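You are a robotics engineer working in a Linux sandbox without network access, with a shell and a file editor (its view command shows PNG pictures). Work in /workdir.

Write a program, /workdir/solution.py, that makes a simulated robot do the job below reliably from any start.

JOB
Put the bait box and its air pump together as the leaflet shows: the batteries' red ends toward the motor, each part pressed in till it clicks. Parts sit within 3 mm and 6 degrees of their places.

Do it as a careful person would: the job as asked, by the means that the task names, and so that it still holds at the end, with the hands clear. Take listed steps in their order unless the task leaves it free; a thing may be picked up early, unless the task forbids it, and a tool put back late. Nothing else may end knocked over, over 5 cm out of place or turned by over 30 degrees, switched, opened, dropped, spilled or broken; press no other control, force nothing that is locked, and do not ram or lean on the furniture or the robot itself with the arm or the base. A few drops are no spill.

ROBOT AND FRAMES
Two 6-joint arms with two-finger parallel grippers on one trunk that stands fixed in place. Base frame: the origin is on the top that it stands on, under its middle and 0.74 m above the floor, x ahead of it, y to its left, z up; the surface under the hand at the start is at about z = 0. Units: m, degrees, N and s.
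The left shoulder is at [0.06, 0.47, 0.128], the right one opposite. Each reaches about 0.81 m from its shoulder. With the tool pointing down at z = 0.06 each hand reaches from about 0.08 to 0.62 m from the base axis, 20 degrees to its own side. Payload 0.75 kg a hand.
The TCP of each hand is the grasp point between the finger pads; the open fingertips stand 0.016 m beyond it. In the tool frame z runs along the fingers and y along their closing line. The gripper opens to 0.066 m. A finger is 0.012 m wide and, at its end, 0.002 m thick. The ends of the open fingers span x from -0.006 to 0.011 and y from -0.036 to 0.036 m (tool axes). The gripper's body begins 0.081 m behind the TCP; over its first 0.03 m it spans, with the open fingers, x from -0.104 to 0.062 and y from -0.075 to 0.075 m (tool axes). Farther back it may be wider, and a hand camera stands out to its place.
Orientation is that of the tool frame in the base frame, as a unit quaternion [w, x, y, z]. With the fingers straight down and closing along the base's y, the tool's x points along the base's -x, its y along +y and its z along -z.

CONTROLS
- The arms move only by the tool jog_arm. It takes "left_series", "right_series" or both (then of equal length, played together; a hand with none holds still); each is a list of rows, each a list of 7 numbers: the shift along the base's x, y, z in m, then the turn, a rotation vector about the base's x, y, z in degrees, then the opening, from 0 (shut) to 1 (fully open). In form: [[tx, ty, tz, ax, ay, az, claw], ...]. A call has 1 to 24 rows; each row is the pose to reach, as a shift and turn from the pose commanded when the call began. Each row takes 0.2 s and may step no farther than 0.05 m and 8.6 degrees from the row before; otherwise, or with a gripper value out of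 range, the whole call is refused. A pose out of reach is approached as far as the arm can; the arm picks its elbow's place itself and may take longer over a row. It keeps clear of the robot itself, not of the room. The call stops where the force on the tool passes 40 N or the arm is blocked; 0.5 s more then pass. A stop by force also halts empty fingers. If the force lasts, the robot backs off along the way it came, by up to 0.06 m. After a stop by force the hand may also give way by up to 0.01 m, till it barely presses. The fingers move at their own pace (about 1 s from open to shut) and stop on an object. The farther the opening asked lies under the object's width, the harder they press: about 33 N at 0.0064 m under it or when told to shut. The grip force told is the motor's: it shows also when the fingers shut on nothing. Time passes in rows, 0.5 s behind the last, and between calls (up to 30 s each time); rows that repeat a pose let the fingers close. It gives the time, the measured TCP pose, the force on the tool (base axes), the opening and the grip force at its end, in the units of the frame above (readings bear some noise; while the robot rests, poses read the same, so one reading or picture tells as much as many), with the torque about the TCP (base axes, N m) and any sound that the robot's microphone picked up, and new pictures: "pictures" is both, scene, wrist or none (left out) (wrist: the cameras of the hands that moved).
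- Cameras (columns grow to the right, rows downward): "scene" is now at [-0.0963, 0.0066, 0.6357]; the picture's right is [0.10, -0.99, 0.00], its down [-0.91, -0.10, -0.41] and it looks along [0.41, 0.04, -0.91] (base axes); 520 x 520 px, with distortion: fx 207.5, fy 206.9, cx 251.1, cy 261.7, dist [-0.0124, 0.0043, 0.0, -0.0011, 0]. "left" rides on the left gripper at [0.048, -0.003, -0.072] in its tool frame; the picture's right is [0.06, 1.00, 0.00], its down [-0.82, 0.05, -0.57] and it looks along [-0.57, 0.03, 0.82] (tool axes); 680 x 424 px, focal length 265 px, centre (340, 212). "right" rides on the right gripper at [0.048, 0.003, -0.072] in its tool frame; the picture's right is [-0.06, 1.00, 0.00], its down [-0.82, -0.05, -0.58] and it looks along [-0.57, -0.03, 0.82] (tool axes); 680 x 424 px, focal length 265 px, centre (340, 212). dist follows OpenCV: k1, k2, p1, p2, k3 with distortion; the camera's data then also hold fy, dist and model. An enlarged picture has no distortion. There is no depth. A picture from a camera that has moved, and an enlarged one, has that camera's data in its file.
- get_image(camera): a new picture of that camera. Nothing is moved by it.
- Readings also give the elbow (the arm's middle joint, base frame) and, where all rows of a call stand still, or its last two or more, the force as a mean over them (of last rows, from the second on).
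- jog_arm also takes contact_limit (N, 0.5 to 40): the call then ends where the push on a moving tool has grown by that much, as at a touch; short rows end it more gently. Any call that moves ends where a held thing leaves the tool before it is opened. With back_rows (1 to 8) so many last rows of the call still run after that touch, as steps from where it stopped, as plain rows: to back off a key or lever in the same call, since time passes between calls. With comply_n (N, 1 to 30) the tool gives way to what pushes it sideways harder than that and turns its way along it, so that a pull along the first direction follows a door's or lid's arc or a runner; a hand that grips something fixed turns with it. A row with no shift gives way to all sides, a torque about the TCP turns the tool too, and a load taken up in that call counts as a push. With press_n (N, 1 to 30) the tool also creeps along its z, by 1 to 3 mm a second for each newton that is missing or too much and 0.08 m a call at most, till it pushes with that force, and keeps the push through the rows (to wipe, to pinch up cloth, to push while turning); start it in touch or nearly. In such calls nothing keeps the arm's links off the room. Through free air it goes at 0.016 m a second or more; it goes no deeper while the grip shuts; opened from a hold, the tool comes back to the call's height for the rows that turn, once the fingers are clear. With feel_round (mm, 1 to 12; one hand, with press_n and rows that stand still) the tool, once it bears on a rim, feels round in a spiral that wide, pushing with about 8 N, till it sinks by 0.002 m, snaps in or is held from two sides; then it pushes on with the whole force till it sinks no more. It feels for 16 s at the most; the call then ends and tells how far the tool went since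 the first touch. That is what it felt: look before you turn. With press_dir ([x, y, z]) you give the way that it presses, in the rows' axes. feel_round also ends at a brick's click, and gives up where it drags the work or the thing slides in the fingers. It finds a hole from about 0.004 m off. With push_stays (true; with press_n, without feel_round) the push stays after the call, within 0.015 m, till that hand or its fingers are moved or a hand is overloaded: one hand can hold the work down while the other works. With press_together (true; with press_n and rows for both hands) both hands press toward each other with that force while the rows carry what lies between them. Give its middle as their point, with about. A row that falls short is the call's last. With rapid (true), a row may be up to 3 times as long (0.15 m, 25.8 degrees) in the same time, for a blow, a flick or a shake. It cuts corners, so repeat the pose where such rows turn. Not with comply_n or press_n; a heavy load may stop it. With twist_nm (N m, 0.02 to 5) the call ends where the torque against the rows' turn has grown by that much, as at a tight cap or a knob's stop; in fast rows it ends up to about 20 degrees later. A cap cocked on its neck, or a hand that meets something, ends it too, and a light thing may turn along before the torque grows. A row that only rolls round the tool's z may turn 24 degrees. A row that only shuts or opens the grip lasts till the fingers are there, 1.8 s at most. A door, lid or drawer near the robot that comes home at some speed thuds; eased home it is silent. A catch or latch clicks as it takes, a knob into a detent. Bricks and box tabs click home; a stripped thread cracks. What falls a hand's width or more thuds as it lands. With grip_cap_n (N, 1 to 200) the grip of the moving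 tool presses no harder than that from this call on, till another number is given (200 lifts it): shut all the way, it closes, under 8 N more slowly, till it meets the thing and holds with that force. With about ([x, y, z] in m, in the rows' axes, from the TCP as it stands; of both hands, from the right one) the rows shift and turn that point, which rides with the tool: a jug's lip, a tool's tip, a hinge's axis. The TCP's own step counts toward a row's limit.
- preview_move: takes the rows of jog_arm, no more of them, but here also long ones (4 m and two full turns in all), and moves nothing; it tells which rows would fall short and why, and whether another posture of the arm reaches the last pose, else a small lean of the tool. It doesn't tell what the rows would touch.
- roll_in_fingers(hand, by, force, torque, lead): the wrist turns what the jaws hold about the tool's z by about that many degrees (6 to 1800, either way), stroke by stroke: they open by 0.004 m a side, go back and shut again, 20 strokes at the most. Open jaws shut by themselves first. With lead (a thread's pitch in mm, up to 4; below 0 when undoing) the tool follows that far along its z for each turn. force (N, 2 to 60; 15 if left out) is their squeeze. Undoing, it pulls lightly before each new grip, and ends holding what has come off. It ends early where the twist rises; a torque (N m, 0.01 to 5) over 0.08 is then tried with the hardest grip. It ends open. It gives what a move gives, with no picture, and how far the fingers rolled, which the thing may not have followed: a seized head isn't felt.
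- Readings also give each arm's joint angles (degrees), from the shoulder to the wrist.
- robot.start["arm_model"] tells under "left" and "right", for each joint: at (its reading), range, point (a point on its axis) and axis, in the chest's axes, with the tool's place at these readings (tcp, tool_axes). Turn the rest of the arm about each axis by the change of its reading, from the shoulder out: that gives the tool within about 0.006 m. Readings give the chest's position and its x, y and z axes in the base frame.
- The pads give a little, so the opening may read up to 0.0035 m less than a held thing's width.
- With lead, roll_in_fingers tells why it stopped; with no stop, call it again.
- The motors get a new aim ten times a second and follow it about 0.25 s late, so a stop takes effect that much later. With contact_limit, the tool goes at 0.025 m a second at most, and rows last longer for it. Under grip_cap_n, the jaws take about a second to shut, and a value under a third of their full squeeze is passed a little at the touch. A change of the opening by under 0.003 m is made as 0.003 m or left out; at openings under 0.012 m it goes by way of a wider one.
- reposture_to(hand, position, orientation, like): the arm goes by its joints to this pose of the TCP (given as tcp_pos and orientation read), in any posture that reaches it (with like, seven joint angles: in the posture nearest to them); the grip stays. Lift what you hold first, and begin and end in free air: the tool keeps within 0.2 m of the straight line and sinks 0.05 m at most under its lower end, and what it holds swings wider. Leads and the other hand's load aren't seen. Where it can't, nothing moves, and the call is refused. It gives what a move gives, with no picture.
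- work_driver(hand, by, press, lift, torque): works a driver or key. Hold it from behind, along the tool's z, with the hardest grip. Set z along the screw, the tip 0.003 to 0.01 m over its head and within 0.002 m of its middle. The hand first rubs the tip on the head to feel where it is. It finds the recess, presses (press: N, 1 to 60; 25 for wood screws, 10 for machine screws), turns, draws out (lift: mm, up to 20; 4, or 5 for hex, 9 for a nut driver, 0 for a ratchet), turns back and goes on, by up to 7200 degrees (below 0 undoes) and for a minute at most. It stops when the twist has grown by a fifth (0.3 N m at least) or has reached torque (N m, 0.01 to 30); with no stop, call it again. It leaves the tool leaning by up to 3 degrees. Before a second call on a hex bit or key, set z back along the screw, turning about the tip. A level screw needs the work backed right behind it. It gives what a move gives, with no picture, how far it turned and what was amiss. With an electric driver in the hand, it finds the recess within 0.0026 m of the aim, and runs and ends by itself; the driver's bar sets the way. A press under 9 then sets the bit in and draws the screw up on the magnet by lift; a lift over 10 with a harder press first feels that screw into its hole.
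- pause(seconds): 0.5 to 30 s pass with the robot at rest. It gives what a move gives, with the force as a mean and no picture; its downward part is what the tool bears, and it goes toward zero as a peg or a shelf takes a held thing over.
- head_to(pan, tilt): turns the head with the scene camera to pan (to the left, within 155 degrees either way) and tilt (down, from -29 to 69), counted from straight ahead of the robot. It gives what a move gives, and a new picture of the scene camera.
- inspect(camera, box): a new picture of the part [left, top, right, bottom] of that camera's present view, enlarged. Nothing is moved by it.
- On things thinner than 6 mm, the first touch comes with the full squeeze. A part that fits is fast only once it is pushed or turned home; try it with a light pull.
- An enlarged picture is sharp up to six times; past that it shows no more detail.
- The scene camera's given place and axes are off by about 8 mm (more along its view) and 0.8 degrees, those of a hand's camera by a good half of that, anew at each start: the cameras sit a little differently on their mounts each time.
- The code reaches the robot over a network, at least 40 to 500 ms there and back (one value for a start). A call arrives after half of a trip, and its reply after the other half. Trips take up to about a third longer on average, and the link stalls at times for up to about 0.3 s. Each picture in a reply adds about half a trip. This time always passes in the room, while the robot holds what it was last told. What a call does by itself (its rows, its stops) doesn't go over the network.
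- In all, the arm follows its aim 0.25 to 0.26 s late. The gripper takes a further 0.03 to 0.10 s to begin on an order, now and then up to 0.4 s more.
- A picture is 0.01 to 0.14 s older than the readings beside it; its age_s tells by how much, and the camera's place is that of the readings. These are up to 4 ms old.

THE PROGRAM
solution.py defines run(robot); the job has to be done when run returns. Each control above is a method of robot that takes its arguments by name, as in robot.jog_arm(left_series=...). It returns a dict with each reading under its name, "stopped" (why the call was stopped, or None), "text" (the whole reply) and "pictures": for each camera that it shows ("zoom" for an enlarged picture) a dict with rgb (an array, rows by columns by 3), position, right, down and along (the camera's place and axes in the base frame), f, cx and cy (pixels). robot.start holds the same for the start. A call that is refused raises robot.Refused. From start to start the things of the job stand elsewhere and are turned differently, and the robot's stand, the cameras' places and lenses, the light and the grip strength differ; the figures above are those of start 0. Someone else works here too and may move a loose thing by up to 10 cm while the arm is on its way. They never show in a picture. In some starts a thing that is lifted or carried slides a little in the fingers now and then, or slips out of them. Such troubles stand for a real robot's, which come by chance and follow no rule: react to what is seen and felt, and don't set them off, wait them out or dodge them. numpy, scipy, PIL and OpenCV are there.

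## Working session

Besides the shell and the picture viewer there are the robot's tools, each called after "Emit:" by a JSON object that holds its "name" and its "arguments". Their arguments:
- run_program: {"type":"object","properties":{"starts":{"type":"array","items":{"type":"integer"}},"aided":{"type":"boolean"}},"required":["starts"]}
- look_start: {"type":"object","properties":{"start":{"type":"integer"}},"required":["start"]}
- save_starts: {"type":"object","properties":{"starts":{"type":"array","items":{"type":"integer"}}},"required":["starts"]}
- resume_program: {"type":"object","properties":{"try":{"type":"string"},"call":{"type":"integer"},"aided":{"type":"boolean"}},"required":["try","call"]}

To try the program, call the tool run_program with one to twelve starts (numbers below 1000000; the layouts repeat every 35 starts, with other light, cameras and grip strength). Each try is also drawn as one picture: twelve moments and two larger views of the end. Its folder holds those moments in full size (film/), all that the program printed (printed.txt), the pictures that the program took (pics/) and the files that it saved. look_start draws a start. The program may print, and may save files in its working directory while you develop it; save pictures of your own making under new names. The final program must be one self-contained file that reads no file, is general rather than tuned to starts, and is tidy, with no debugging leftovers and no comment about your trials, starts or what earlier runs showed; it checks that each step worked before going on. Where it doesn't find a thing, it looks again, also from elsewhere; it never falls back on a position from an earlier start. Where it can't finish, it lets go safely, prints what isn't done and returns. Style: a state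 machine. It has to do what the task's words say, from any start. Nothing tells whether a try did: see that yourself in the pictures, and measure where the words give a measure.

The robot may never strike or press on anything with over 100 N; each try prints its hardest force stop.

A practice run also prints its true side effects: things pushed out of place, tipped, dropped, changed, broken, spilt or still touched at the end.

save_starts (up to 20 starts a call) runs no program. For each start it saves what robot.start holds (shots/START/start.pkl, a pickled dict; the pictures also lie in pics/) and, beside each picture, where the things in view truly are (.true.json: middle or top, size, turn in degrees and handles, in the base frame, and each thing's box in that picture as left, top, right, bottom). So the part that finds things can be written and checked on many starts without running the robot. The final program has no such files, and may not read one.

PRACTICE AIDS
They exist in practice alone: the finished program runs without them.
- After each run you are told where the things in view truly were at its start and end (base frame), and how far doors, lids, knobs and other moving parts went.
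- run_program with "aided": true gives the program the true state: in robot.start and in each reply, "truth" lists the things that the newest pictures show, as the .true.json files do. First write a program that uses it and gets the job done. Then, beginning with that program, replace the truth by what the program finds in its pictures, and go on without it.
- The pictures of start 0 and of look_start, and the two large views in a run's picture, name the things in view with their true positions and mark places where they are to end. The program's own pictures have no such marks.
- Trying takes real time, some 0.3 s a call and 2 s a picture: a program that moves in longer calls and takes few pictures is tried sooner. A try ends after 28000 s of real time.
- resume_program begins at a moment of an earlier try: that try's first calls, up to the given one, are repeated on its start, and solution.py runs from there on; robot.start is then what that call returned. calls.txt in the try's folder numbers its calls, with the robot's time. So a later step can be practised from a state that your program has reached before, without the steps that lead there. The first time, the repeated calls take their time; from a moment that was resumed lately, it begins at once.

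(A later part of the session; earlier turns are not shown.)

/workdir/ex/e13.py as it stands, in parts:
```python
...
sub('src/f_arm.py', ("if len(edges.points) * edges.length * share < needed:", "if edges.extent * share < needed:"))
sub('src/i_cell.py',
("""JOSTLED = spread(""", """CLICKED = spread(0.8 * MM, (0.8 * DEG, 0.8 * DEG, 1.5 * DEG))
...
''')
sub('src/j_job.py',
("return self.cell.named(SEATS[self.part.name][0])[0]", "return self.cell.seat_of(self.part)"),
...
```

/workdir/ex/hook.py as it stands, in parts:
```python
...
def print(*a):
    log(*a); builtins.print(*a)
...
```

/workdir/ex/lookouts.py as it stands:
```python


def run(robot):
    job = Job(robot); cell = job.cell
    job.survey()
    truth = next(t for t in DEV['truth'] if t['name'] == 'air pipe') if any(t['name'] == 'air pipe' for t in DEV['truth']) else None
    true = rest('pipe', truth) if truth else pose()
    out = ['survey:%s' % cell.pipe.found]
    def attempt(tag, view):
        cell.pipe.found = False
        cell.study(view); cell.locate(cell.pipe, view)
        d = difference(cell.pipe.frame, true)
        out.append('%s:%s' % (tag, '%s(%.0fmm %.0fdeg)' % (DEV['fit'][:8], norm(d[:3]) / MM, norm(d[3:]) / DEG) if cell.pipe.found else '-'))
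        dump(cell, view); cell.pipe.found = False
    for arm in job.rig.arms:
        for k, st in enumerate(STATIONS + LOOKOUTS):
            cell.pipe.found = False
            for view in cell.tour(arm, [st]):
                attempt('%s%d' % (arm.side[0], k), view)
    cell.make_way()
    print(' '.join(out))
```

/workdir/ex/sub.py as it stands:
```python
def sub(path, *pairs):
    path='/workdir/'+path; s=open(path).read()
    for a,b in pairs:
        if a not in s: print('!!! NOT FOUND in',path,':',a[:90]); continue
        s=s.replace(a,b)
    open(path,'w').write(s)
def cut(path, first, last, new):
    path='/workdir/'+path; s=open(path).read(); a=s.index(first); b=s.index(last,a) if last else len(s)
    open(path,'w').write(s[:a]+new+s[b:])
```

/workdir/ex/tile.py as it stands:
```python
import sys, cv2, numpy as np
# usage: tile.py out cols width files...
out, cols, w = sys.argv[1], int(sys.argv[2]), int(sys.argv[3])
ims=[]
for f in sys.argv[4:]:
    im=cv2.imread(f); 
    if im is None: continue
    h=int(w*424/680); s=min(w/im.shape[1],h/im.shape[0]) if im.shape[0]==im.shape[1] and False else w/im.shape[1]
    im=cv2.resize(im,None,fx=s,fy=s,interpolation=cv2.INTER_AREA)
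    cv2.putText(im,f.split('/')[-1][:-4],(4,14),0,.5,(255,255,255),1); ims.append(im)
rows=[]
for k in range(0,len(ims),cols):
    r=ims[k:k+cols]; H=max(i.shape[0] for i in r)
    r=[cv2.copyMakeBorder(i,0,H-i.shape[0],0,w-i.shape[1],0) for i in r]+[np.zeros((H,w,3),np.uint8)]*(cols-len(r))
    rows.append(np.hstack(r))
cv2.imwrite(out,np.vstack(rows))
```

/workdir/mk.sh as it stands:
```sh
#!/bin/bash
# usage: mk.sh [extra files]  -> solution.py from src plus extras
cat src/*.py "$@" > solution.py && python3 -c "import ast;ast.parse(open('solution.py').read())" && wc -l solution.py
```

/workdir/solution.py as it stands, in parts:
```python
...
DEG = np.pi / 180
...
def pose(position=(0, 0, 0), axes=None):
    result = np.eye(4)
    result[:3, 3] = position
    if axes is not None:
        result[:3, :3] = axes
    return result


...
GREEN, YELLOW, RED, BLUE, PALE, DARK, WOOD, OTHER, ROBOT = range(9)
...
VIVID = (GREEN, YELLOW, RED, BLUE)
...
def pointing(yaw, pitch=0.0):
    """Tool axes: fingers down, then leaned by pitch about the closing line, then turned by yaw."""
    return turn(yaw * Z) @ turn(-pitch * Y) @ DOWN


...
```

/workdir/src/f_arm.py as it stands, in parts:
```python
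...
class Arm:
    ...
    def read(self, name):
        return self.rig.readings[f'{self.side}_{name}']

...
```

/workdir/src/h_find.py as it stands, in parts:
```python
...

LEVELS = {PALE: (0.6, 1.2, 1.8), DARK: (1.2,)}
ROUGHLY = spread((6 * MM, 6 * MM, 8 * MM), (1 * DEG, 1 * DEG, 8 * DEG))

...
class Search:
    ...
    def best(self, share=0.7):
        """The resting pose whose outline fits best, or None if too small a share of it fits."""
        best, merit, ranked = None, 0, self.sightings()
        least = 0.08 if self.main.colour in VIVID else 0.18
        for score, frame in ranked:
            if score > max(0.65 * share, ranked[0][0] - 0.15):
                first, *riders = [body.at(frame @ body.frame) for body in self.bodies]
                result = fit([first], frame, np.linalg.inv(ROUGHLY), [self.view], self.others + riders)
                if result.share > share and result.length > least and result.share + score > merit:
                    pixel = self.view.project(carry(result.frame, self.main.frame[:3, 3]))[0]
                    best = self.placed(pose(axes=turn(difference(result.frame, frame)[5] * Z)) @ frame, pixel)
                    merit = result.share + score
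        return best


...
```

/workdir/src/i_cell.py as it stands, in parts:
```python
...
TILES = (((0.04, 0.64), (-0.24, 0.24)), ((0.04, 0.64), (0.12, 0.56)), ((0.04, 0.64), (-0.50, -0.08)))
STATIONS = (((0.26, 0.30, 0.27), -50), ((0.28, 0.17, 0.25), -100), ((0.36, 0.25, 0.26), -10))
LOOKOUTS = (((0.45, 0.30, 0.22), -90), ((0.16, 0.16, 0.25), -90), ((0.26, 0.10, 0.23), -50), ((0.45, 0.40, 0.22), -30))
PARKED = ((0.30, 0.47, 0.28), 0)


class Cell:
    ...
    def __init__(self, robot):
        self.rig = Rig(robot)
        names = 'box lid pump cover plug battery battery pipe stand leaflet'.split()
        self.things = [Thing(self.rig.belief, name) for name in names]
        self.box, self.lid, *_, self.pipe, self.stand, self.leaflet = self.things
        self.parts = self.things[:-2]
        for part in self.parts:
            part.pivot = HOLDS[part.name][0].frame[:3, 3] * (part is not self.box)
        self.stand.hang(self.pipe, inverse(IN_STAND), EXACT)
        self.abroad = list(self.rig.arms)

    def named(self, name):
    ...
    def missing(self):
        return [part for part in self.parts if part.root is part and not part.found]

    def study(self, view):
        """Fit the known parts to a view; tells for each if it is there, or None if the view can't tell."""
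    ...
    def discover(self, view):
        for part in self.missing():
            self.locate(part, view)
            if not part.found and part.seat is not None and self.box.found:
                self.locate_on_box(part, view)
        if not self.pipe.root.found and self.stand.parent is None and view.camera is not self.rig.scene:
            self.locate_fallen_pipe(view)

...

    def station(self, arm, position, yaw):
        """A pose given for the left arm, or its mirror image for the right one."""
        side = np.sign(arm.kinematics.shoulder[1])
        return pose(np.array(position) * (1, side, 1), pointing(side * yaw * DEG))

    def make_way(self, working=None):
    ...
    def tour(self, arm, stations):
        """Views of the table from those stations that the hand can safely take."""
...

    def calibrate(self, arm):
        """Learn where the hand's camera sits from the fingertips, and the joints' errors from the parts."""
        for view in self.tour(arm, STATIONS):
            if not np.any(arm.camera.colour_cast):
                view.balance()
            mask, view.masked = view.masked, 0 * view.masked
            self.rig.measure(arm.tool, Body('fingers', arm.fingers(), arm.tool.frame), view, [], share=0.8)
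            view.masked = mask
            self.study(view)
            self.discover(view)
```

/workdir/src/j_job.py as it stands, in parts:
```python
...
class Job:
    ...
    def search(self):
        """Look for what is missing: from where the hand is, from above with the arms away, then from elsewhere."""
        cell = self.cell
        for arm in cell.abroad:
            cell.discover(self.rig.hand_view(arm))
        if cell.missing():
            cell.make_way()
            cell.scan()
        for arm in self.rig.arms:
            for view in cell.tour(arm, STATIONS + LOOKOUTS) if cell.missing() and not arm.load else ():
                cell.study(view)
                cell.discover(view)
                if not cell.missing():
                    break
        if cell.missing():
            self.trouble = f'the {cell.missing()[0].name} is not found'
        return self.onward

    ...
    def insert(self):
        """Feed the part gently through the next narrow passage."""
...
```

Emit:
{"name": "run_program", "arguments": {"starts": [115,150,185,87,161], "aided": true}}

```text
start 115: the program ran to its end; ended at 116 s after 72 calls; force stops 0; side effects: none; picture: runs/027_start115/film.png
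truly, at the start (base frame, m): bait box middle [0.175, -0.002, 0.043], turned -86.0 degrees; bait box lid middle [0.396, 0.105, 0.019], turned 78.0 degrees; air pump middle [0.123, -0.225, 0.02], turned 54.0 degrees; battery middle [0.374, -0.325, 0.013], turned -98.0 degrees; battery middle [0.404, -0.242, 0.013], turned 159.0 degrees; battery cover middle [0.513, 0.267, 0.017], turned 175.0 degrees; air pipe middle [0.468, -0.168, 0.077], turned -80.0 degrees; hatch plug middle [0.4, 0.404, 0.015], turned 164.0 degrees; parts stand middle [0.424, -0.125, 0.025], turned -80.0 degrees; bait box leaflet middle [0.636, 0.003, 0.133], turned -87.0 degrees
truly, at the end (base frame, m): bait box middle [0.175, -0.002, 0.043], turned -86.0 degrees; bait box lid middle [0.396, 0.105, 0.019], turned 78.0 degrees; air pump middle [0.123, -0.225, 0.02], turned 54.0 degrees; battery middle [0.374, -0.325, 0.013], turned -98.0 degrees; battery middle [0.404, -0.242, 0.013], turned 159.0 degrees; battery cover middle [0.513, 0.267, 0.017], turned 175.0 degrees; air pipe middle [0.468, -0.168, 0.077], turned -80.0 degrees; hatch plug middle [0.4, 0.404, 0.015], turned 164.0 degrees; parts stand middle [0.424, -0.125, 0.025], turned -80.0 degrees
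survey:False l0:0.81/248(9mm 1deg) l1:- l2:- l3:- l4:- l5:0.82/292(5mm 1deg) l6:- r0:- r1:- r2:0.98/204(3mm 3deg) r3:0.95/308(3mm 1deg) r4:- r5:- r6:-

start 150: the program ran to its end; ended at 127 s after 71 calls; force stops 0; side effects: none; picture: runs/027_start150/film.png
truly, at the start (base frame, m): bait box middle [0.175, -0.002, 0.043], turned -86.0 degrees; bait box lid middle [0.396, 0.105, 0.019], turned 78.0 degrees; air pump middle [0.123, -0.225, 0.02], turned 54.0 degrees; battery middle [0.373, -0.325, 0.013], turned -98.0 degrees; battery middle [0.404, -0.242, 0.013], turned 159.0 degrees; battery cover middle [0.513, 0.267, 0.017], turned 175.0 degrees; air pipe middle [0.468, -0.168, 0.077], turned -80.0 degrees; hatch plug middle [0.401, 0.404, 0.015], turned 164.0 degrees; parts stand middle [0.424, -0.125, 0.025], turned -80.0 degrees
truly, at the end (base frame, m): bait box middle [0.175, -0.002, 0.043], turned -86.0 degrees; bait box lid middle [0.396, 0.105, 0.019], turned 78.0 degrees; air pump middle [0.123, -0.225, 0.02], turned 54.0 degrees; battery middle [0.373, -0.325, 0.013], turned -98.0 degrees; battery middle [0.404, -0.242, 0.013], turned 159.0 degrees; battery cover middle [0.513, 0.267, 0.017], turned 175.0 degrees; air pipe middle [0.468, -0.168, 0.077], turned -80.0 degrees; hatch plug middle [0.401, 0.404, 0.015], turned 164.0 degrees; parts stand middle [0.424, -0.125, 0.025], turned -80.0 degrees
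survey:False l0:0.87/280(7mm 1deg) l1:- l2:- l3:- l4:- l5:- l6:- r0:- r1:- r2:- r3:0.95/308(4mm 1deg) r4:- r5:- r6:-

start 185: the program ran to its end; ended at 133 s after 71 calls; force stops 0; side effects: none; picture: runs/027_start185/film.png
truly, at the start (base frame, m): bait box middle [0.175, -0.002, 0.043], turned -86.0 degrees; bait box lid middle [0.396, 0.105, 0.019], turned 78.0 degrees; air pump middle [0.123, -0.225, 0.02], turned 54.0 degrees; battery middle [0.373, -0.325, 0.013], turned -98.0 degrees; battery middle [0.404, -0.242, 0.013], turned 159.0 degrees; battery cover middle [0.513, 0.267, 0.017], turned 175.0 degrees; air pipe middle [0.468, -0.168, 0.077], turned -80.0 degrees; hatch plug middle [0.401, 0.404, 0.015], turned 164.0 degrees; parts stand middle [0.424, -0.125, 0.025], turned -80.0 degrees
truly, at the end (base frame, m): bait box middle [0.175, -0.002, 0.043], turned -86.0 degrees; bait box lid middle [0.396, 0.105, 0.019], turned 78.0 degrees; air pump middle [0.123, -0.225, 0.02], turned 54.0 degrees; battery middle [0.373, -0.325, 0.013], turned -98.0 degrees; battery middle [0.404, -0.242, 0.013], turned 159.0 degrees; battery cover middle [0.513, 0.267, 0.017], turned 175.0 degrees; air pipe middle [0.468, -0.168, 0.077], turned -80.0 degrees; hatch plug middle [0.401, 0.404, 0.015], turned 164.0 degrees; parts stand middle [0.424, -0.125, 0.025], turned -80.0 degrees
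survey:True l0:0.84/260(8mm 1deg) l1:- l2:- l3:- l4:- l5:0.92/320(10mm 2deg) l6:- r0:- r1:- r2:0.92/196(3mm 10deg) r3:0.94/296(5mm 1deg) r4:- r5:- r6:-

start 87: the program ran to its end; ended at 130 s after 72 calls; force stops 0; side effects: none; picture: runs/027_start87/film.png
truly, at the start (base frame, m): bait box middle [0.178, -0.01, 0.043], turned 94.0 degrees; bait box lid middle [0.201, 0.293, 0.019], turned 76.0 degrees; air pump middle [0.415, -0.12, 0.02], turned 126.0 degrees; battery middle [0.065, -0.207, 0.013], turned 161.0 degrees; battery middle [0.322, -0.371, 0.013], turned 47.0 degrees; battery cover middle [0.379, 0.093, 0.017], turned 21.0 degrees; air pipe middle [0.307, -0.287, 0.077], turned -104.0 degrees; hatch plug middle [0.356, 0.267, 0.015], turned 167.0 degrees; parts stand middle [0.285, -0.23, 0.025], turned -104.0 degrees
truly, at the end (base frame, m): bait box middle [0.178, -0.01, 0.043], turned 94.0 degrees; bait box lid middle [0.201, 0.293, 0.019], turned 76.0 degrees; air pump middle [0.415, -0.12, 0.02], turned 126.0 degrees; battery middle [0.065, -0.207, 0.013], turned 161.0 degrees; battery middle [0.322, -0.371, 0.013], turned 47.0 degrees; battery cover middle [0.379, 0.093, 0.017], turned 21.0 degrees; air pipe middle [0.307, -0.287, 0.077], turned -104.0 degrees; hatch plug middle [0.356, 0.267, 0.015], turned 167.0 degrees; parts stand middle [0.285, -0.23, 0.025], turned -104.0 degrees
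survey:True l0:- l1:- l2:- l3:- l4:- l5:- l6:- r0:0.96/328(4mm 2deg) r1:- r2:- r3:0.92/260(6mm 1deg) r4:- r5:- r6:-

start 161: the program ran to its end; ended at 111 s after 72 calls; force stops 0; side effects: none; picture: runs/027_start161/film.png
truly, at the start (base frame, m): bait box middle [0.324, -0.001, 0.043], turned -12.0 degrees; bait box lid middle [0.219, 0.27, 0.019], turned -88.0 degrees; air pump middle [0.129, -0.159, 0.02], turned 74.0 degrees; battery middle [0.131, -0.299, 0.013], turned 170.0 degrees; battery middle [0.332, -0.388, 0.013], turned -75.0 degrees; battery cover middle [0.43, 0.327, 0.017], turned -125.0 degrees; air pipe middle [0.479, -0.221, 0.077], turned -58.0 degrees; hatch plug middle [0.49, 0.138, 0.015], turned -107.0 degrees; parts stand middle [0.423, -0.197, 0.025], turned -58.0 degrees; bait box leaflet middle [0.649, -0.06, 0.133], turned -90.0 degrees
truly, at the end (base frame, m): bait box middle [0.324, -0.001, 0.043], turned -12.0 degrees; bait box lid middle [0.219, 0.27, 0.019], turned -88.0 degrees; air pump middle [0.129, -0.159, 0.02], turned 74.0 degrees; battery middle [0.131, -0.299, 0.013], turned 170.0 degrees; battery middle [0.332, -0.388, 0.013], turned -75.0 degrees; battery cover middle [0.43, 0.327, 0.017], turned -125.0 degrees; air pipe middle [0.479, -0.221, 0.077], turned -58.0 degrees; hatch plug middle [0.49, 0.138, 0.015], turned -107.0 degrees; parts stand middle [0.423, -0.197, 0.025], turned -58.0 degrees
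survey:False l0:- l1:- l2:- l3:- l4:- l5:- l6:- r0:- r1:- r2:- r3:1.00/300(5mm 1deg) r4:- r5:- r6:-
```

```bash
cd /workdir && R=runs/027_start161; grep -n "^  look\|locate pipe" $R/log.txt | cut -c1-110 | tail -50; ls $R/*.jpg | tail -3
```

```text
38:  look 17 right: fing 1.00/179 d0.0,0.1 x0; box 0.96/472 d1.5,0.3 x0; lid 0.92/776 d1.5,0.2 x0; pump 0.89/6
39:  locate pipe False 0.1s
40:  look 18 right: fing 0.98/169 d0.0,0.1 x0; box 1.00/116 d1.2,0.1 x0; batt 0.88/176 d1.3,0.2 x0
41:  locate pipe False 1.7s
43:  look 19 left: box 0.99/352 d0.6,0.0 x0; lid 0.99/636 d0.3,0.1 x0; cove 1.00/300 d0.3,0.0 x0; plug 0.97/24
44:  locate pipe False 0.9s
45:  look 20 left: 
46:  look 21 left: box 0.95/416 d1.0,0.3 x1; lid 0.97/332 d1.6,0.2 x1; pump 0.94/464 d1.2,0.1 x1; plug 1.00/21
47:  locate pipe False 0.5s
48:  look 22 left: 
49:  look 23 left: lid 1.00/64 d0.7,0.1 x0; cove 1.00/360 d0.4,0.1 x0; plug 1.00/204 d0.7,0.1 x0; box 1.00/56 
50:  locate pipe False 0.9s
51:  look 24 left: 
52:  look 25 left: box 0.84/352 d1.5,0.2 x0; lid 0.98/472 d1.0,0.2 x1; cove 0.98/236 d0.6,0.1 x0; plug 0.98/22
53:  locate pipe False 0.4s
54:  look 26 left: 
55:  look 27 left: box 0.95/396 d2.0,0.2 x1; lid 1.00/320 d0.4,0.1 x0; pump 0.92/588 d0.4,0.1 x0; plug 0.91/21
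56:  locate pipe False 1.1s
57:  look 28 left: 
58:  look 29 left: box 0.97/512 d0.9,0.1 x0; lid 1.00/108 d0.5,0.0 x0; pump 0.98/244 d0.6,0.0 x0; cove 1.00/19
59:  locate pipe False 0.9s
60:  look 30 left: 
61:  look 31 left: lid 1.00/68 d0.4,0.0 x0; cove 0.96/368 d0.4,0.1 x0
62:  locate pipe False 1.3s
63:  look 32 left: 
64:  look 33 right: box 1.00/376 d1.1,0.1 x0; pump 0.94/628 d0.8,0.1 x1; cove 1.00/384 d1.1,0.1 x0; plug 0.97/
65:  locate pipe False 0.9s
66:  look 34 right: 
67:  look 35 right: box 0.96/472 d1.5,0.2 x0; lid 0.89/756 d0.4,0.1 x0; pump 0.87/676 d0.6,0.1 x0; cove 1.00/3
68:  locate pipe False 0.2s
69:  look 36 right: 
70:  look 37 right: box 1.00/116 d0.8,0.0 x0; batt 0.86/172 d1.0,0.1 x0
71:  locate pipe False 3.6s
72:  look 38 right: 
73:  look 39 right: box 0.97/468 d1.3,0.1 x0; lid 0.96/472 d1.8,0.2 x2; pump 0.83/288 d2.3,0.3 x5; cove 1.00/3
74:  locate pipe [ 451 -245    8]/[ -2   2 -58] 5.3s
75:  look 40 right: pipe 1.00/300 d1.9,0.6 x0
76:  look 41 right: 
77:  look 42 right: box 0.94/412 d1.5,0.3 x1; lid 0.92/824 d0.9,0.2 x1; pump 0.81/460 d0.5,0.0 x0; cove 1.00/2
78:  locate pipe False 0.1s
79:  look 43 right: 
80:  look 44 right: 
81:  look 45 right: box 0.99/452 d1.5,0.2 x1; lid 1.00/108 d0.1,0.0 x0; pump 1.00/60 d0.2,0.0 x0; cove 1.00/38
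82:  locate pipe False 4.0s
83:  look 46 right: 
84:  look 47 right: 
85:  look 48 right: 
86:  locate pipe False 1.3s
87:  look 49 right: 
88:  look 50 right: 
runs/027_start161/o048.jpg
runs/027_start161/o049.jpg
runs/027_start161/o050.jpg
```

```bash
cd /workdir && R=runs/027_start161; python3 ex/tile.py v/a.png 4 480 $R/o0{01,03,19,21,23,25,27,29,31,33,35,37,40,42,45,48}.jpg
```

```text
(no output)
```

View /workdir/v/a.png

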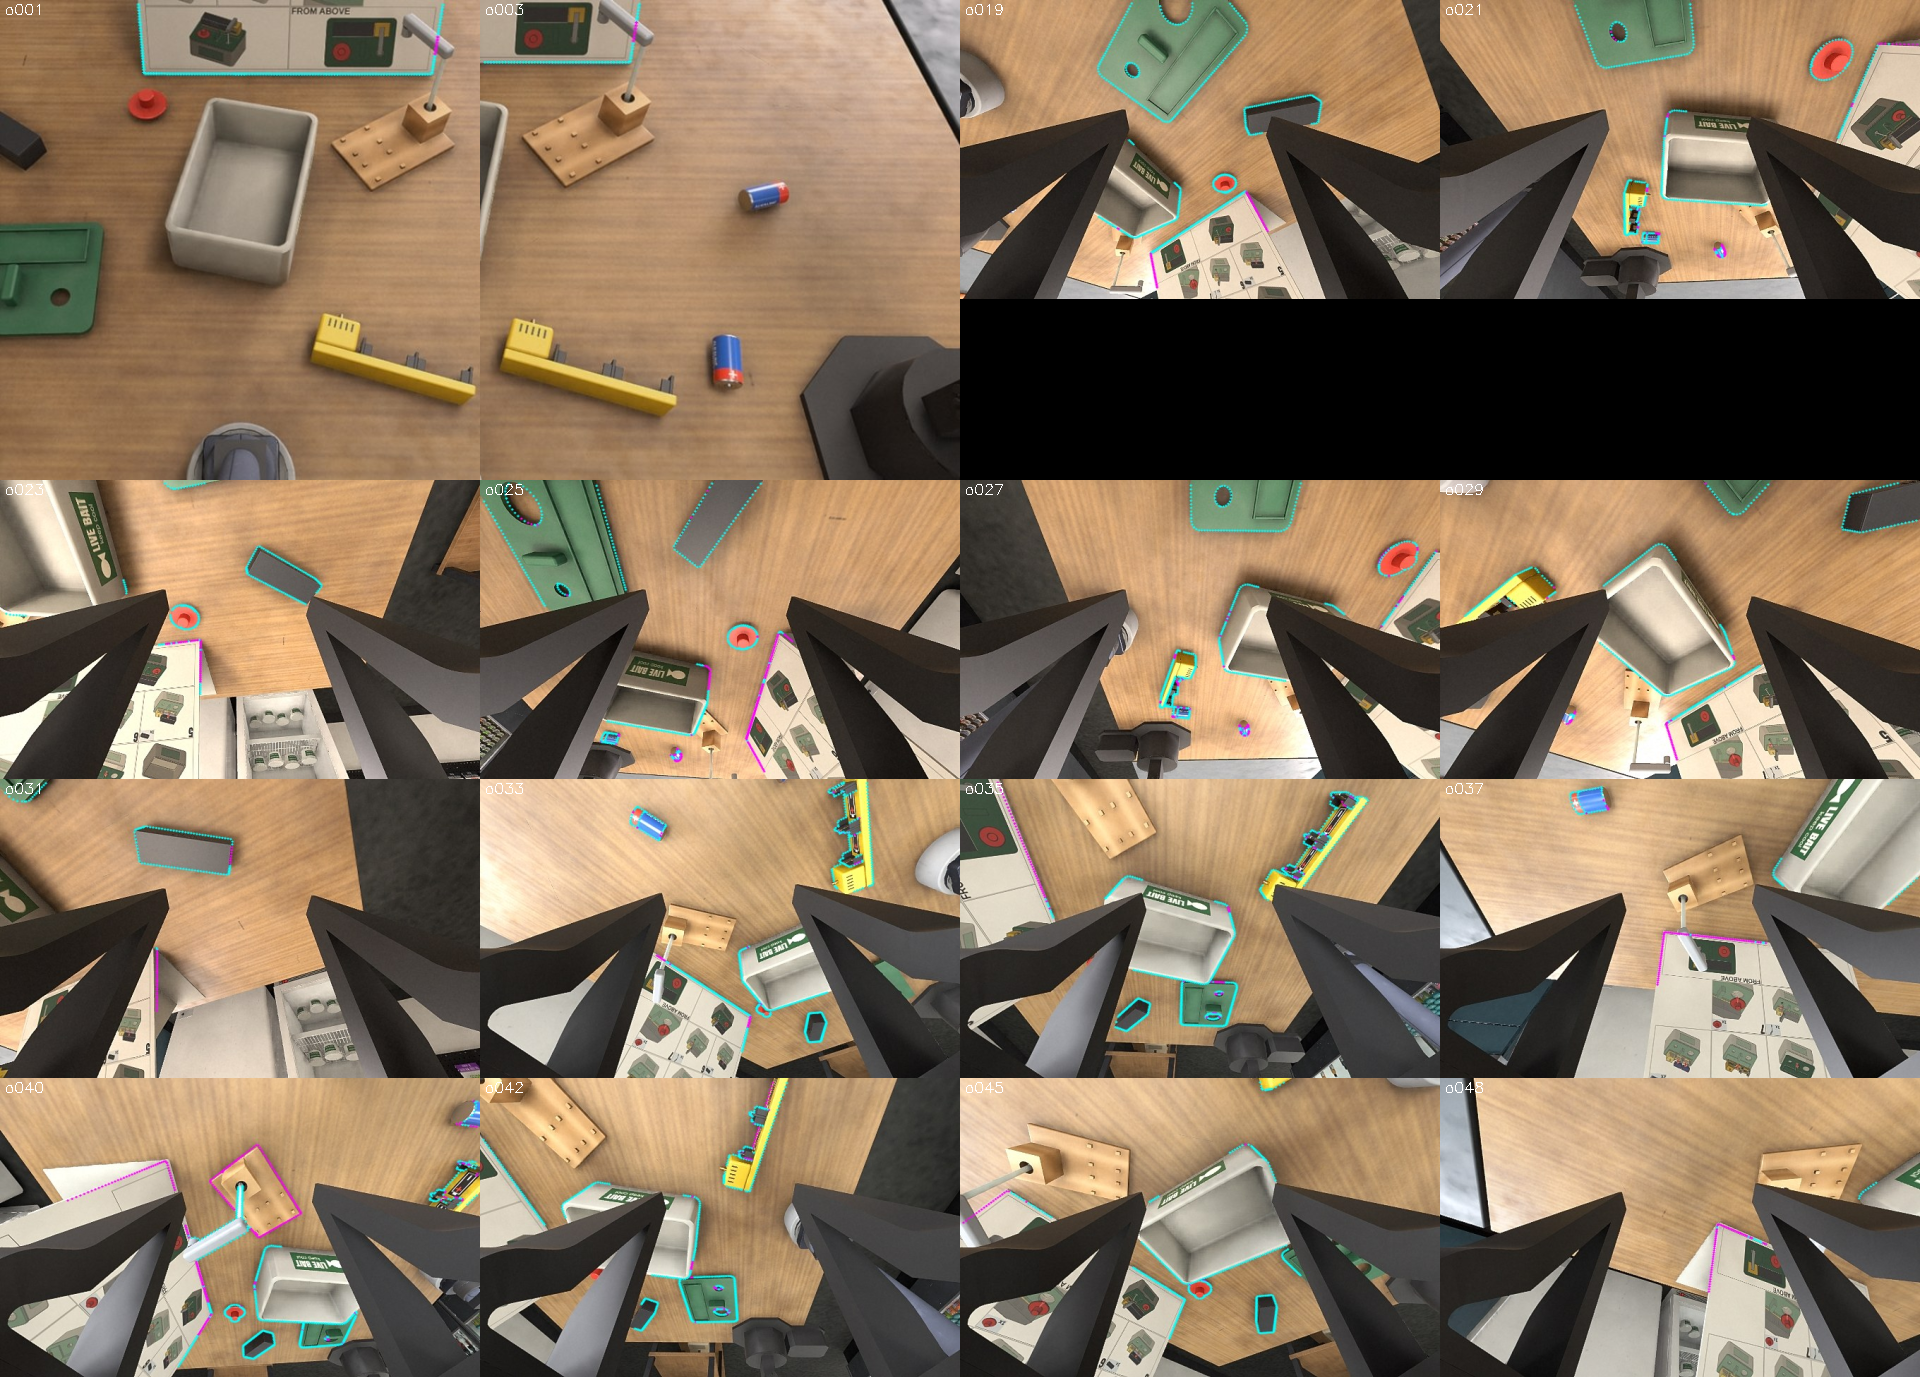

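```bash
cd /workdir && python3 - <<'E'
import re
s=open('ex/lookouts.py').read()
s=s.replace('''    for arm in job.rig.arms:
        for k, st in enumerate(STATIONS + LOOKOUTS):
''','''    random = np.random.default_rng(1)
    base = [((0.45, 0.30, 0.22), -90), ((0.50, 0.28, 0.24), -115), ((0.46, 0.33, 0.26), -110), ((0.42, 0.22, 0.25), -120)]
    tests = [(np.add(p, random.uniform(-1, 1, 3) * (0.03, 0.03, 0) * (j > 0)), y + random.uniform(-20, 20) * (j > 0)) for p, y in base for j in range(4)]
    for arm in job.rig.arms[1:]:
        for k, st in enumerate(tests):
''')
open('ex/lookouts2.py','w').write(s)
E
./mk.sh ex/hook.py ex/lookouts2.py
```

```text
2276 solution.py
```

Emit:
{"name": "run_program", "arguments": {"starts": [115,150,161,87], "aided": true}}

```text
start 115: the program ran to its end; ended at 125 s after 76 calls; force stops 0; side effects: none; picture: runs/028_start115/film.png
truly, at the start (base frame, m): bait box middle [0.175, -0.002, 0.043], turned -86.0 degrees; bait box lid middle [0.396, 0.105, 0.019], turned 78.0 degrees; air pump middle [0.123, -0.225, 0.02], turned 54.0 degrees; battery middle [0.374, -0.325, 0.013], turned -98.0 degrees; battery middle [0.404, -0.242, 0.013], turned 159.0 degrees; battery cover middle [0.513, 0.267, 0.017], turned 175.0 degrees; air pipe middle [0.468, -0.168, 0.077], turned -80.0 degrees; hatch plug middle [0.4, 0.404, 0.015], turned 164.0 degrees; parts stand middle [0.424, -0.125, 0.025], turned -80.0 degrees; bait box leaflet middle [0.636, 0.003, 0.133], turned -87.0 degrees
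truly, at the end (base frame, m): bait box middle [0.175, -0.002, 0.043], turned -86.0 degrees; bait box lid middle [0.396, 0.105, 0.019], turned 78.0 degrees; air pump middle [0.123, -0.225, 0.02], turned 54.0 degrees; battery middle [0.374, -0.325, 0.013], turned -98.0 degrees; battery middle [0.404, -0.242, 0.013], turned 159.0 degrees; battery cover middle [0.513, 0.267, 0.017], turned 175.0 degrees; air pipe middle [0.468, -0.168, 0.077], turned -80.0 degrees; hatch plug middle [0.4, 0.404, 0.015], turned 164.0 degrees; parts stand middle [0.424, -0.125, 0.025], turned -80.0 degrees
survey:False r0:0.96/312(4mm 1deg) r1:0.95/296(4mm 0deg) r2:0.96/304(4mm 0deg) r3:0.92/292(5mm 0deg) r4:1.00/380(4mm 1deg) r5:1.00/376(3mm 1deg) r6:0.98/376(4mm 1deg) r7:- r8:0.99/372(4mm 1deg) r9:- r10:0.99/316(4mm 1deg) r11:1.00/384(4mm 0deg) r12:0.99/296(4mm 1deg) r13:1.00/292(4mm 2deg) r14:0.99/276(4mm 1deg) r15:0.97/268(4mm 1deg)

start 150: the program ran to its end; ended at 145 s after 75 calls; force stops 0; side effects: none; picture: runs/028_start150/film.png
truly, at the start (base frame, m): bait box middle [0.175, -0.002, 0.043], turned -86.0 degrees; bait box lid middle [0.396, 0.105, 0.019], turned 78.0 degrees; air pump middle [0.123, -0.225, 0.02], turned 54.0 degrees; battery middle [0.373, -0.325, 0.013], turned -98.0 degrees; battery middle [0.404, -0.242, 0.013], turned 159.0 degrees; battery cover middle [0.513, 0.267, 0.017], turned 175.0 degrees; air pipe middle [0.468, -0.168, 0.077], turned -80.0 degrees; hatch plug middle [0.401, 0.404, 0.015], turned 164.0 degrees; parts stand middle [0.424, -0.125, 0.025], turned -80.0 degrees
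truly, at the end (base frame, m): bait box middle [0.175, -0.002, 0.043], turned -86.0 degrees; bait box lid middle [0.396, 0.105, 0.019], turned 78.0 degrees; air pump middle [0.123, -0.225, 0.02], turned 54.0 degrees; battery middle [0.373, -0.325, 0.013], turned -98.0 degrees; battery middle [0.404, -0.242, 0.013], turned 159.0 degrees; battery cover middle [0.513, 0.267, 0.017], turned 175.0 degrees; air pipe middle [0.468, -0.168, 0.077], turned -80.0 degrees; hatch plug middle [0.401, 0.404, 0.015], turned 164.0 degrees; parts stand middle [0.424, -0.125, 0.025], turned -80.0 degrees
survey:False r0:0.96/312(5mm 1deg) r1:0.97/300(5mm 1deg) r2:0.96/300(5mm 1deg) r3:0.97/304(6mm 0deg) r4:0.97/368(6mm 1deg) r5:- r6:1.00/384(4mm 1deg) r7:- r8:1.00/376(4mm 1deg) r9:- r10:1.00/320(6mm 1deg) r11:1.00/384(5mm 0deg) r12:0.97/292(3mm 1deg) r13:0.97/292(3mm 1deg) r14:0.96/288(6mm 1deg) r15:0.99/272(5mm 1deg)

start 161: the program ran to its end; ended at 122 s after 76 calls; force stops 0; side effects: none; picture: runs/028_start161/film.png
truly, at the start (base frame, m): bait box middle [0.324, -0.001, 0.043], turned -12.0 degrees; bait box lid middle [0.219, 0.27, 0.019], turned -88.0 degrees; air pump middle [0.129, -0.159, 0.02], turned 74.0 degrees; battery middle [0.131, -0.299, 0.013], turned 170.0 degrees; battery middle [0.332, -0.388, 0.013], turned -75.0 degrees; battery cover middle [0.43, 0.327, 0.017], turned -125.0 degrees; air pipe middle [0.479, -0.221, 0.077], turned -58.0 degrees; hatch plug middle [0.49, 0.138, 0.015], turned -107.0 degrees; parts stand middle [0.423, -0.197, 0.025], turned -58.0 degrees; bait box leaflet middle [0.649, -0.06, 0.133], turned -90.0 degrees
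truly, at the end (base frame, m): bait box middle [0.324, -0.001, 0.043], turned -12.0 degrees; bait box lid middle [0.219, 0.27, 0.019], turned -88.0 degrees; air pump middle [0.129, -0.159, 0.02], turned 74.0 degrees; battery middle [0.131, -0.299, 0.013], turned 170.0 degrees; battery middle [0.332, -0.388, 0.013], turned -75.0 degrees; battery cover middle [0.43, 0.327, 0.017], turned -125.0 degrees; air pipe middle [0.479, -0.221, 0.077], turned -58.0 degrees; hatch plug middle [0.49, 0.138, 0.015], turned -107.0 degrees; parts stand middle [0.423, -0.197, 0.025], turned -58.0 degrees
survey:False r0:0.99/296(5mm 1deg) r1:0.94/272(4mm 1deg) r2:1.00/288(4mm 2deg) r3:0.93/280(7mm 1deg) r4:0.99/344(4mm 1deg) r5:0.99/328(4mm 1deg) r6:0.99/368(5mm 1deg) r7:- r8:- r9:- r10:- r11:0.99/360(6mm 0deg) r12:0.98/188(77mm 179deg) r13:- r14:0.96/280(4mm 1deg) r15:-

start 87: the program ran to its end; ended at 143 s after 76 calls; force stops 0; side effects: none; picture: runs/028_start87/film.png
truly, at the start (base frame, m): bait box middle [0.178, -0.01, 0.043], turned 94.0 degrees; bait box lid middle [0.201, 0.293, 0.019], turned 76.0 degrees; air pump middle [0.415, -0.12, 0.02], turned 126.0 degrees; battery middle [0.065, -0.207, 0.013], turned 161.0 degrees; battery middle [0.322, -0.371, 0.013], turned 47.0 degrees; battery cover middle [0.379, 0.093, 0.017], turned 21.0 degrees; air pipe middle [0.307, -0.287, 0.077], turned -104.0 degrees; hatch plug middle [0.356, 0.267, 0.015], turned 167.0 degrees; parts stand middle [0.285, -0.23, 0.025], turned -104.0 degrees
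truly, at the end (base frame, m): bait box middle [0.178, -0.01, 0.043], turned 94.0 degrees; bait box lid middle [0.201, 0.293, 0.019], turned 76.0 degrees; air pump middle [0.415, -0.12, 0.02], turned 126.0 degrees; battery middle [0.065, -0.207, 0.013], turned 161.0 degrees; battery middle [0.322, -0.371, 0.013], turned 47.0 degrees; battery cover middle [0.379, 0.093, 0.017], turned 21.0 degrees; air pipe middle [0.307, -0.287, 0.077], turned -104.0 degrees; hatch plug middle [0.356, 0.267, 0.015], turned 167.0 degrees; parts stand middle [0.285, -0.23, 0.025], turned -104.0 degrees
survey:True r0:0.92/260(5mm 0deg) r1:0.90/252(5mm 1deg) r2:0.96/196(4mm 0deg) r3:0.93/284(4mm 1deg) r4:- r5:- r6:- r7:- r8:- r9:- r10:- r11:- r12:1.00/340(5mm 1deg) r13:- r14:1.00/308(5mm 1deg) r15:-
```

```bash
cd /workdir && cat > /tmp/e2.py <<'E'
import sys; sys.path.insert(0,'ex')
from sub import sub
sub('src/h_find.py',
('''        least = 0.08 if self.main.colour in VIVID else 0.18
''','''        least = LEAST_OUTLINE.get(self.main.colour, 0.08)
'''),
('''LEVELS = {PALE: (0.6, 1.2, 1.8), DARK: (1.2,)}
''','''# The room is full of pale and dark patches, so things of these colours have to show more clearly than vivid ones.
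LEVELS, LEAST_OUTLINE = {PALE: (0.6, 1.2, 1.8), DARK: (1.2,)}, {PALE: 0.23, DARK: 0.18}
'''))
sub('src/i_cell.py',
('''STATIONS = (((0.26, 0.30, 0.27), -50), ((0.28, 0.17, 0.25), -100), ((0.36, 0.25, 0.26), -10))
LOOKOUTS = (((0.45, 0.30, 0.22), -90), ((0.16, 0.16, 0.25), -90), ((0.26, 0.10, 0.23), -50), ((0.45, 0.40, 0.22), -30))
PARKED = ((0.30, 0.47, 0.28), 0)
''','''# Places for the left hand to look from or to wait at: x, y, z and the way it faces.
STATIONS = ((0.26, 0.30, 0.27, -50), (0.28, 0.17, 0.25, -100), (0.36, 0.25, 0.26, -10))
LOOKOUTS = (*STATIONS, (0.45, 0.30, 0.22, -90), (0.50, 0.28, 0.24, -115), (0.16, 0.16, 0.25, -90),
            (0.26, 0.10, 0.23, -50), (0.45, 0.40, 0.22, -30))
PARKED = (0.30, 0.47, 0.28, 0)
'''),
('''        self.abroad = list(self.rig.arms)
''','''        self.abroad, self.random = list(self.rig.arms), np.random.default_rng(0)
'''),
('''    def station(self, arm, position, yaw):''','''    def station(self, arm, x, y, z, yaw):'''),
('''        return pose(np.array(position) * (1, side, 1), pointing(side * yaw * DEG))
''','''        return pose((x, side * y, z), pointing(side * yaw * DEG))
'''),
('''    def calibrate(self, arm):''','''    def comb(self, arm):
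        """Look for missing parts with a hand's camera, from places that differ a little each time."""
        for view in self.tour(arm, LOOKOUTS + self.random.uniform(-1, 1, np.shape(LOOKOUTS)) * (0.03, 0.03, 0, 20)):
            self.study(view)
            self.discover(view)
            if not self.missing():
                return

    def calibrate(self, arm):'''),
)
sub('src/j_job.py',
('''            for view in cell.tour(arm, STATIONS + LOOKOUTS) if cell.missing() and not arm.load else ():
                cell.study(view)
                cell.discover(view)
                if not cell.missing():
                    break
''','''            if cell.missing() and not arm.load:
                cell.comb(arm)
'''))
E
python3 /tmp/e2.py && ./mk.sh && python3 ex/lint.py && python3 -c "
import solution as s, numpy as np
print(s.LOOKOUTS + np.random.default_rng(0).uniform(-1,1,np.shape(s.LOOKOUTS))*(0.03,0.03,0,20))" && awk 'length>120' solution.py; ./mk.sh ex/hook.py; rm -rf src_bak_029; cp -r src src_bak_029
```

```text
2132 solution.py
unused arg outline hollow
unused arg hit eye
unused def survey
unused def choose
unused def set_down
unused def insert
unused def check
unused def press
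unused def recover
unused constants []
[[ 2.68217701e-01  2.86187203e-01  2.70000000e-01 -6.93388946e+01]
 [ 2.98796214e-01  1.94765335e-01  2.50000000e-01 -9.08201376e+01]
 [ 3.62617499e-01  2.76104345e-01  2.60000000e-01 -2.98904600e+01]
 [ 4.71444257e-01  2.72015135e-01  2.20000000e-01 -1.02973775e+02]
 [ 5.21790735e-01  2.82487673e-01  2.40000000e-01 -1.18092511e+02]
 [ 1.31699180e-01  1.37456997e-01  2.50000000e-01 -8.41124195e+01]
 [ 2.66923107e-01  9.30206533e-02  2.30000000e-01 -3.07665864e+01]
 [ 4.61132519e-01  4.09027557e-01  2.20000000e-01 -3.44431430e+01]]
2260 solution.py
```

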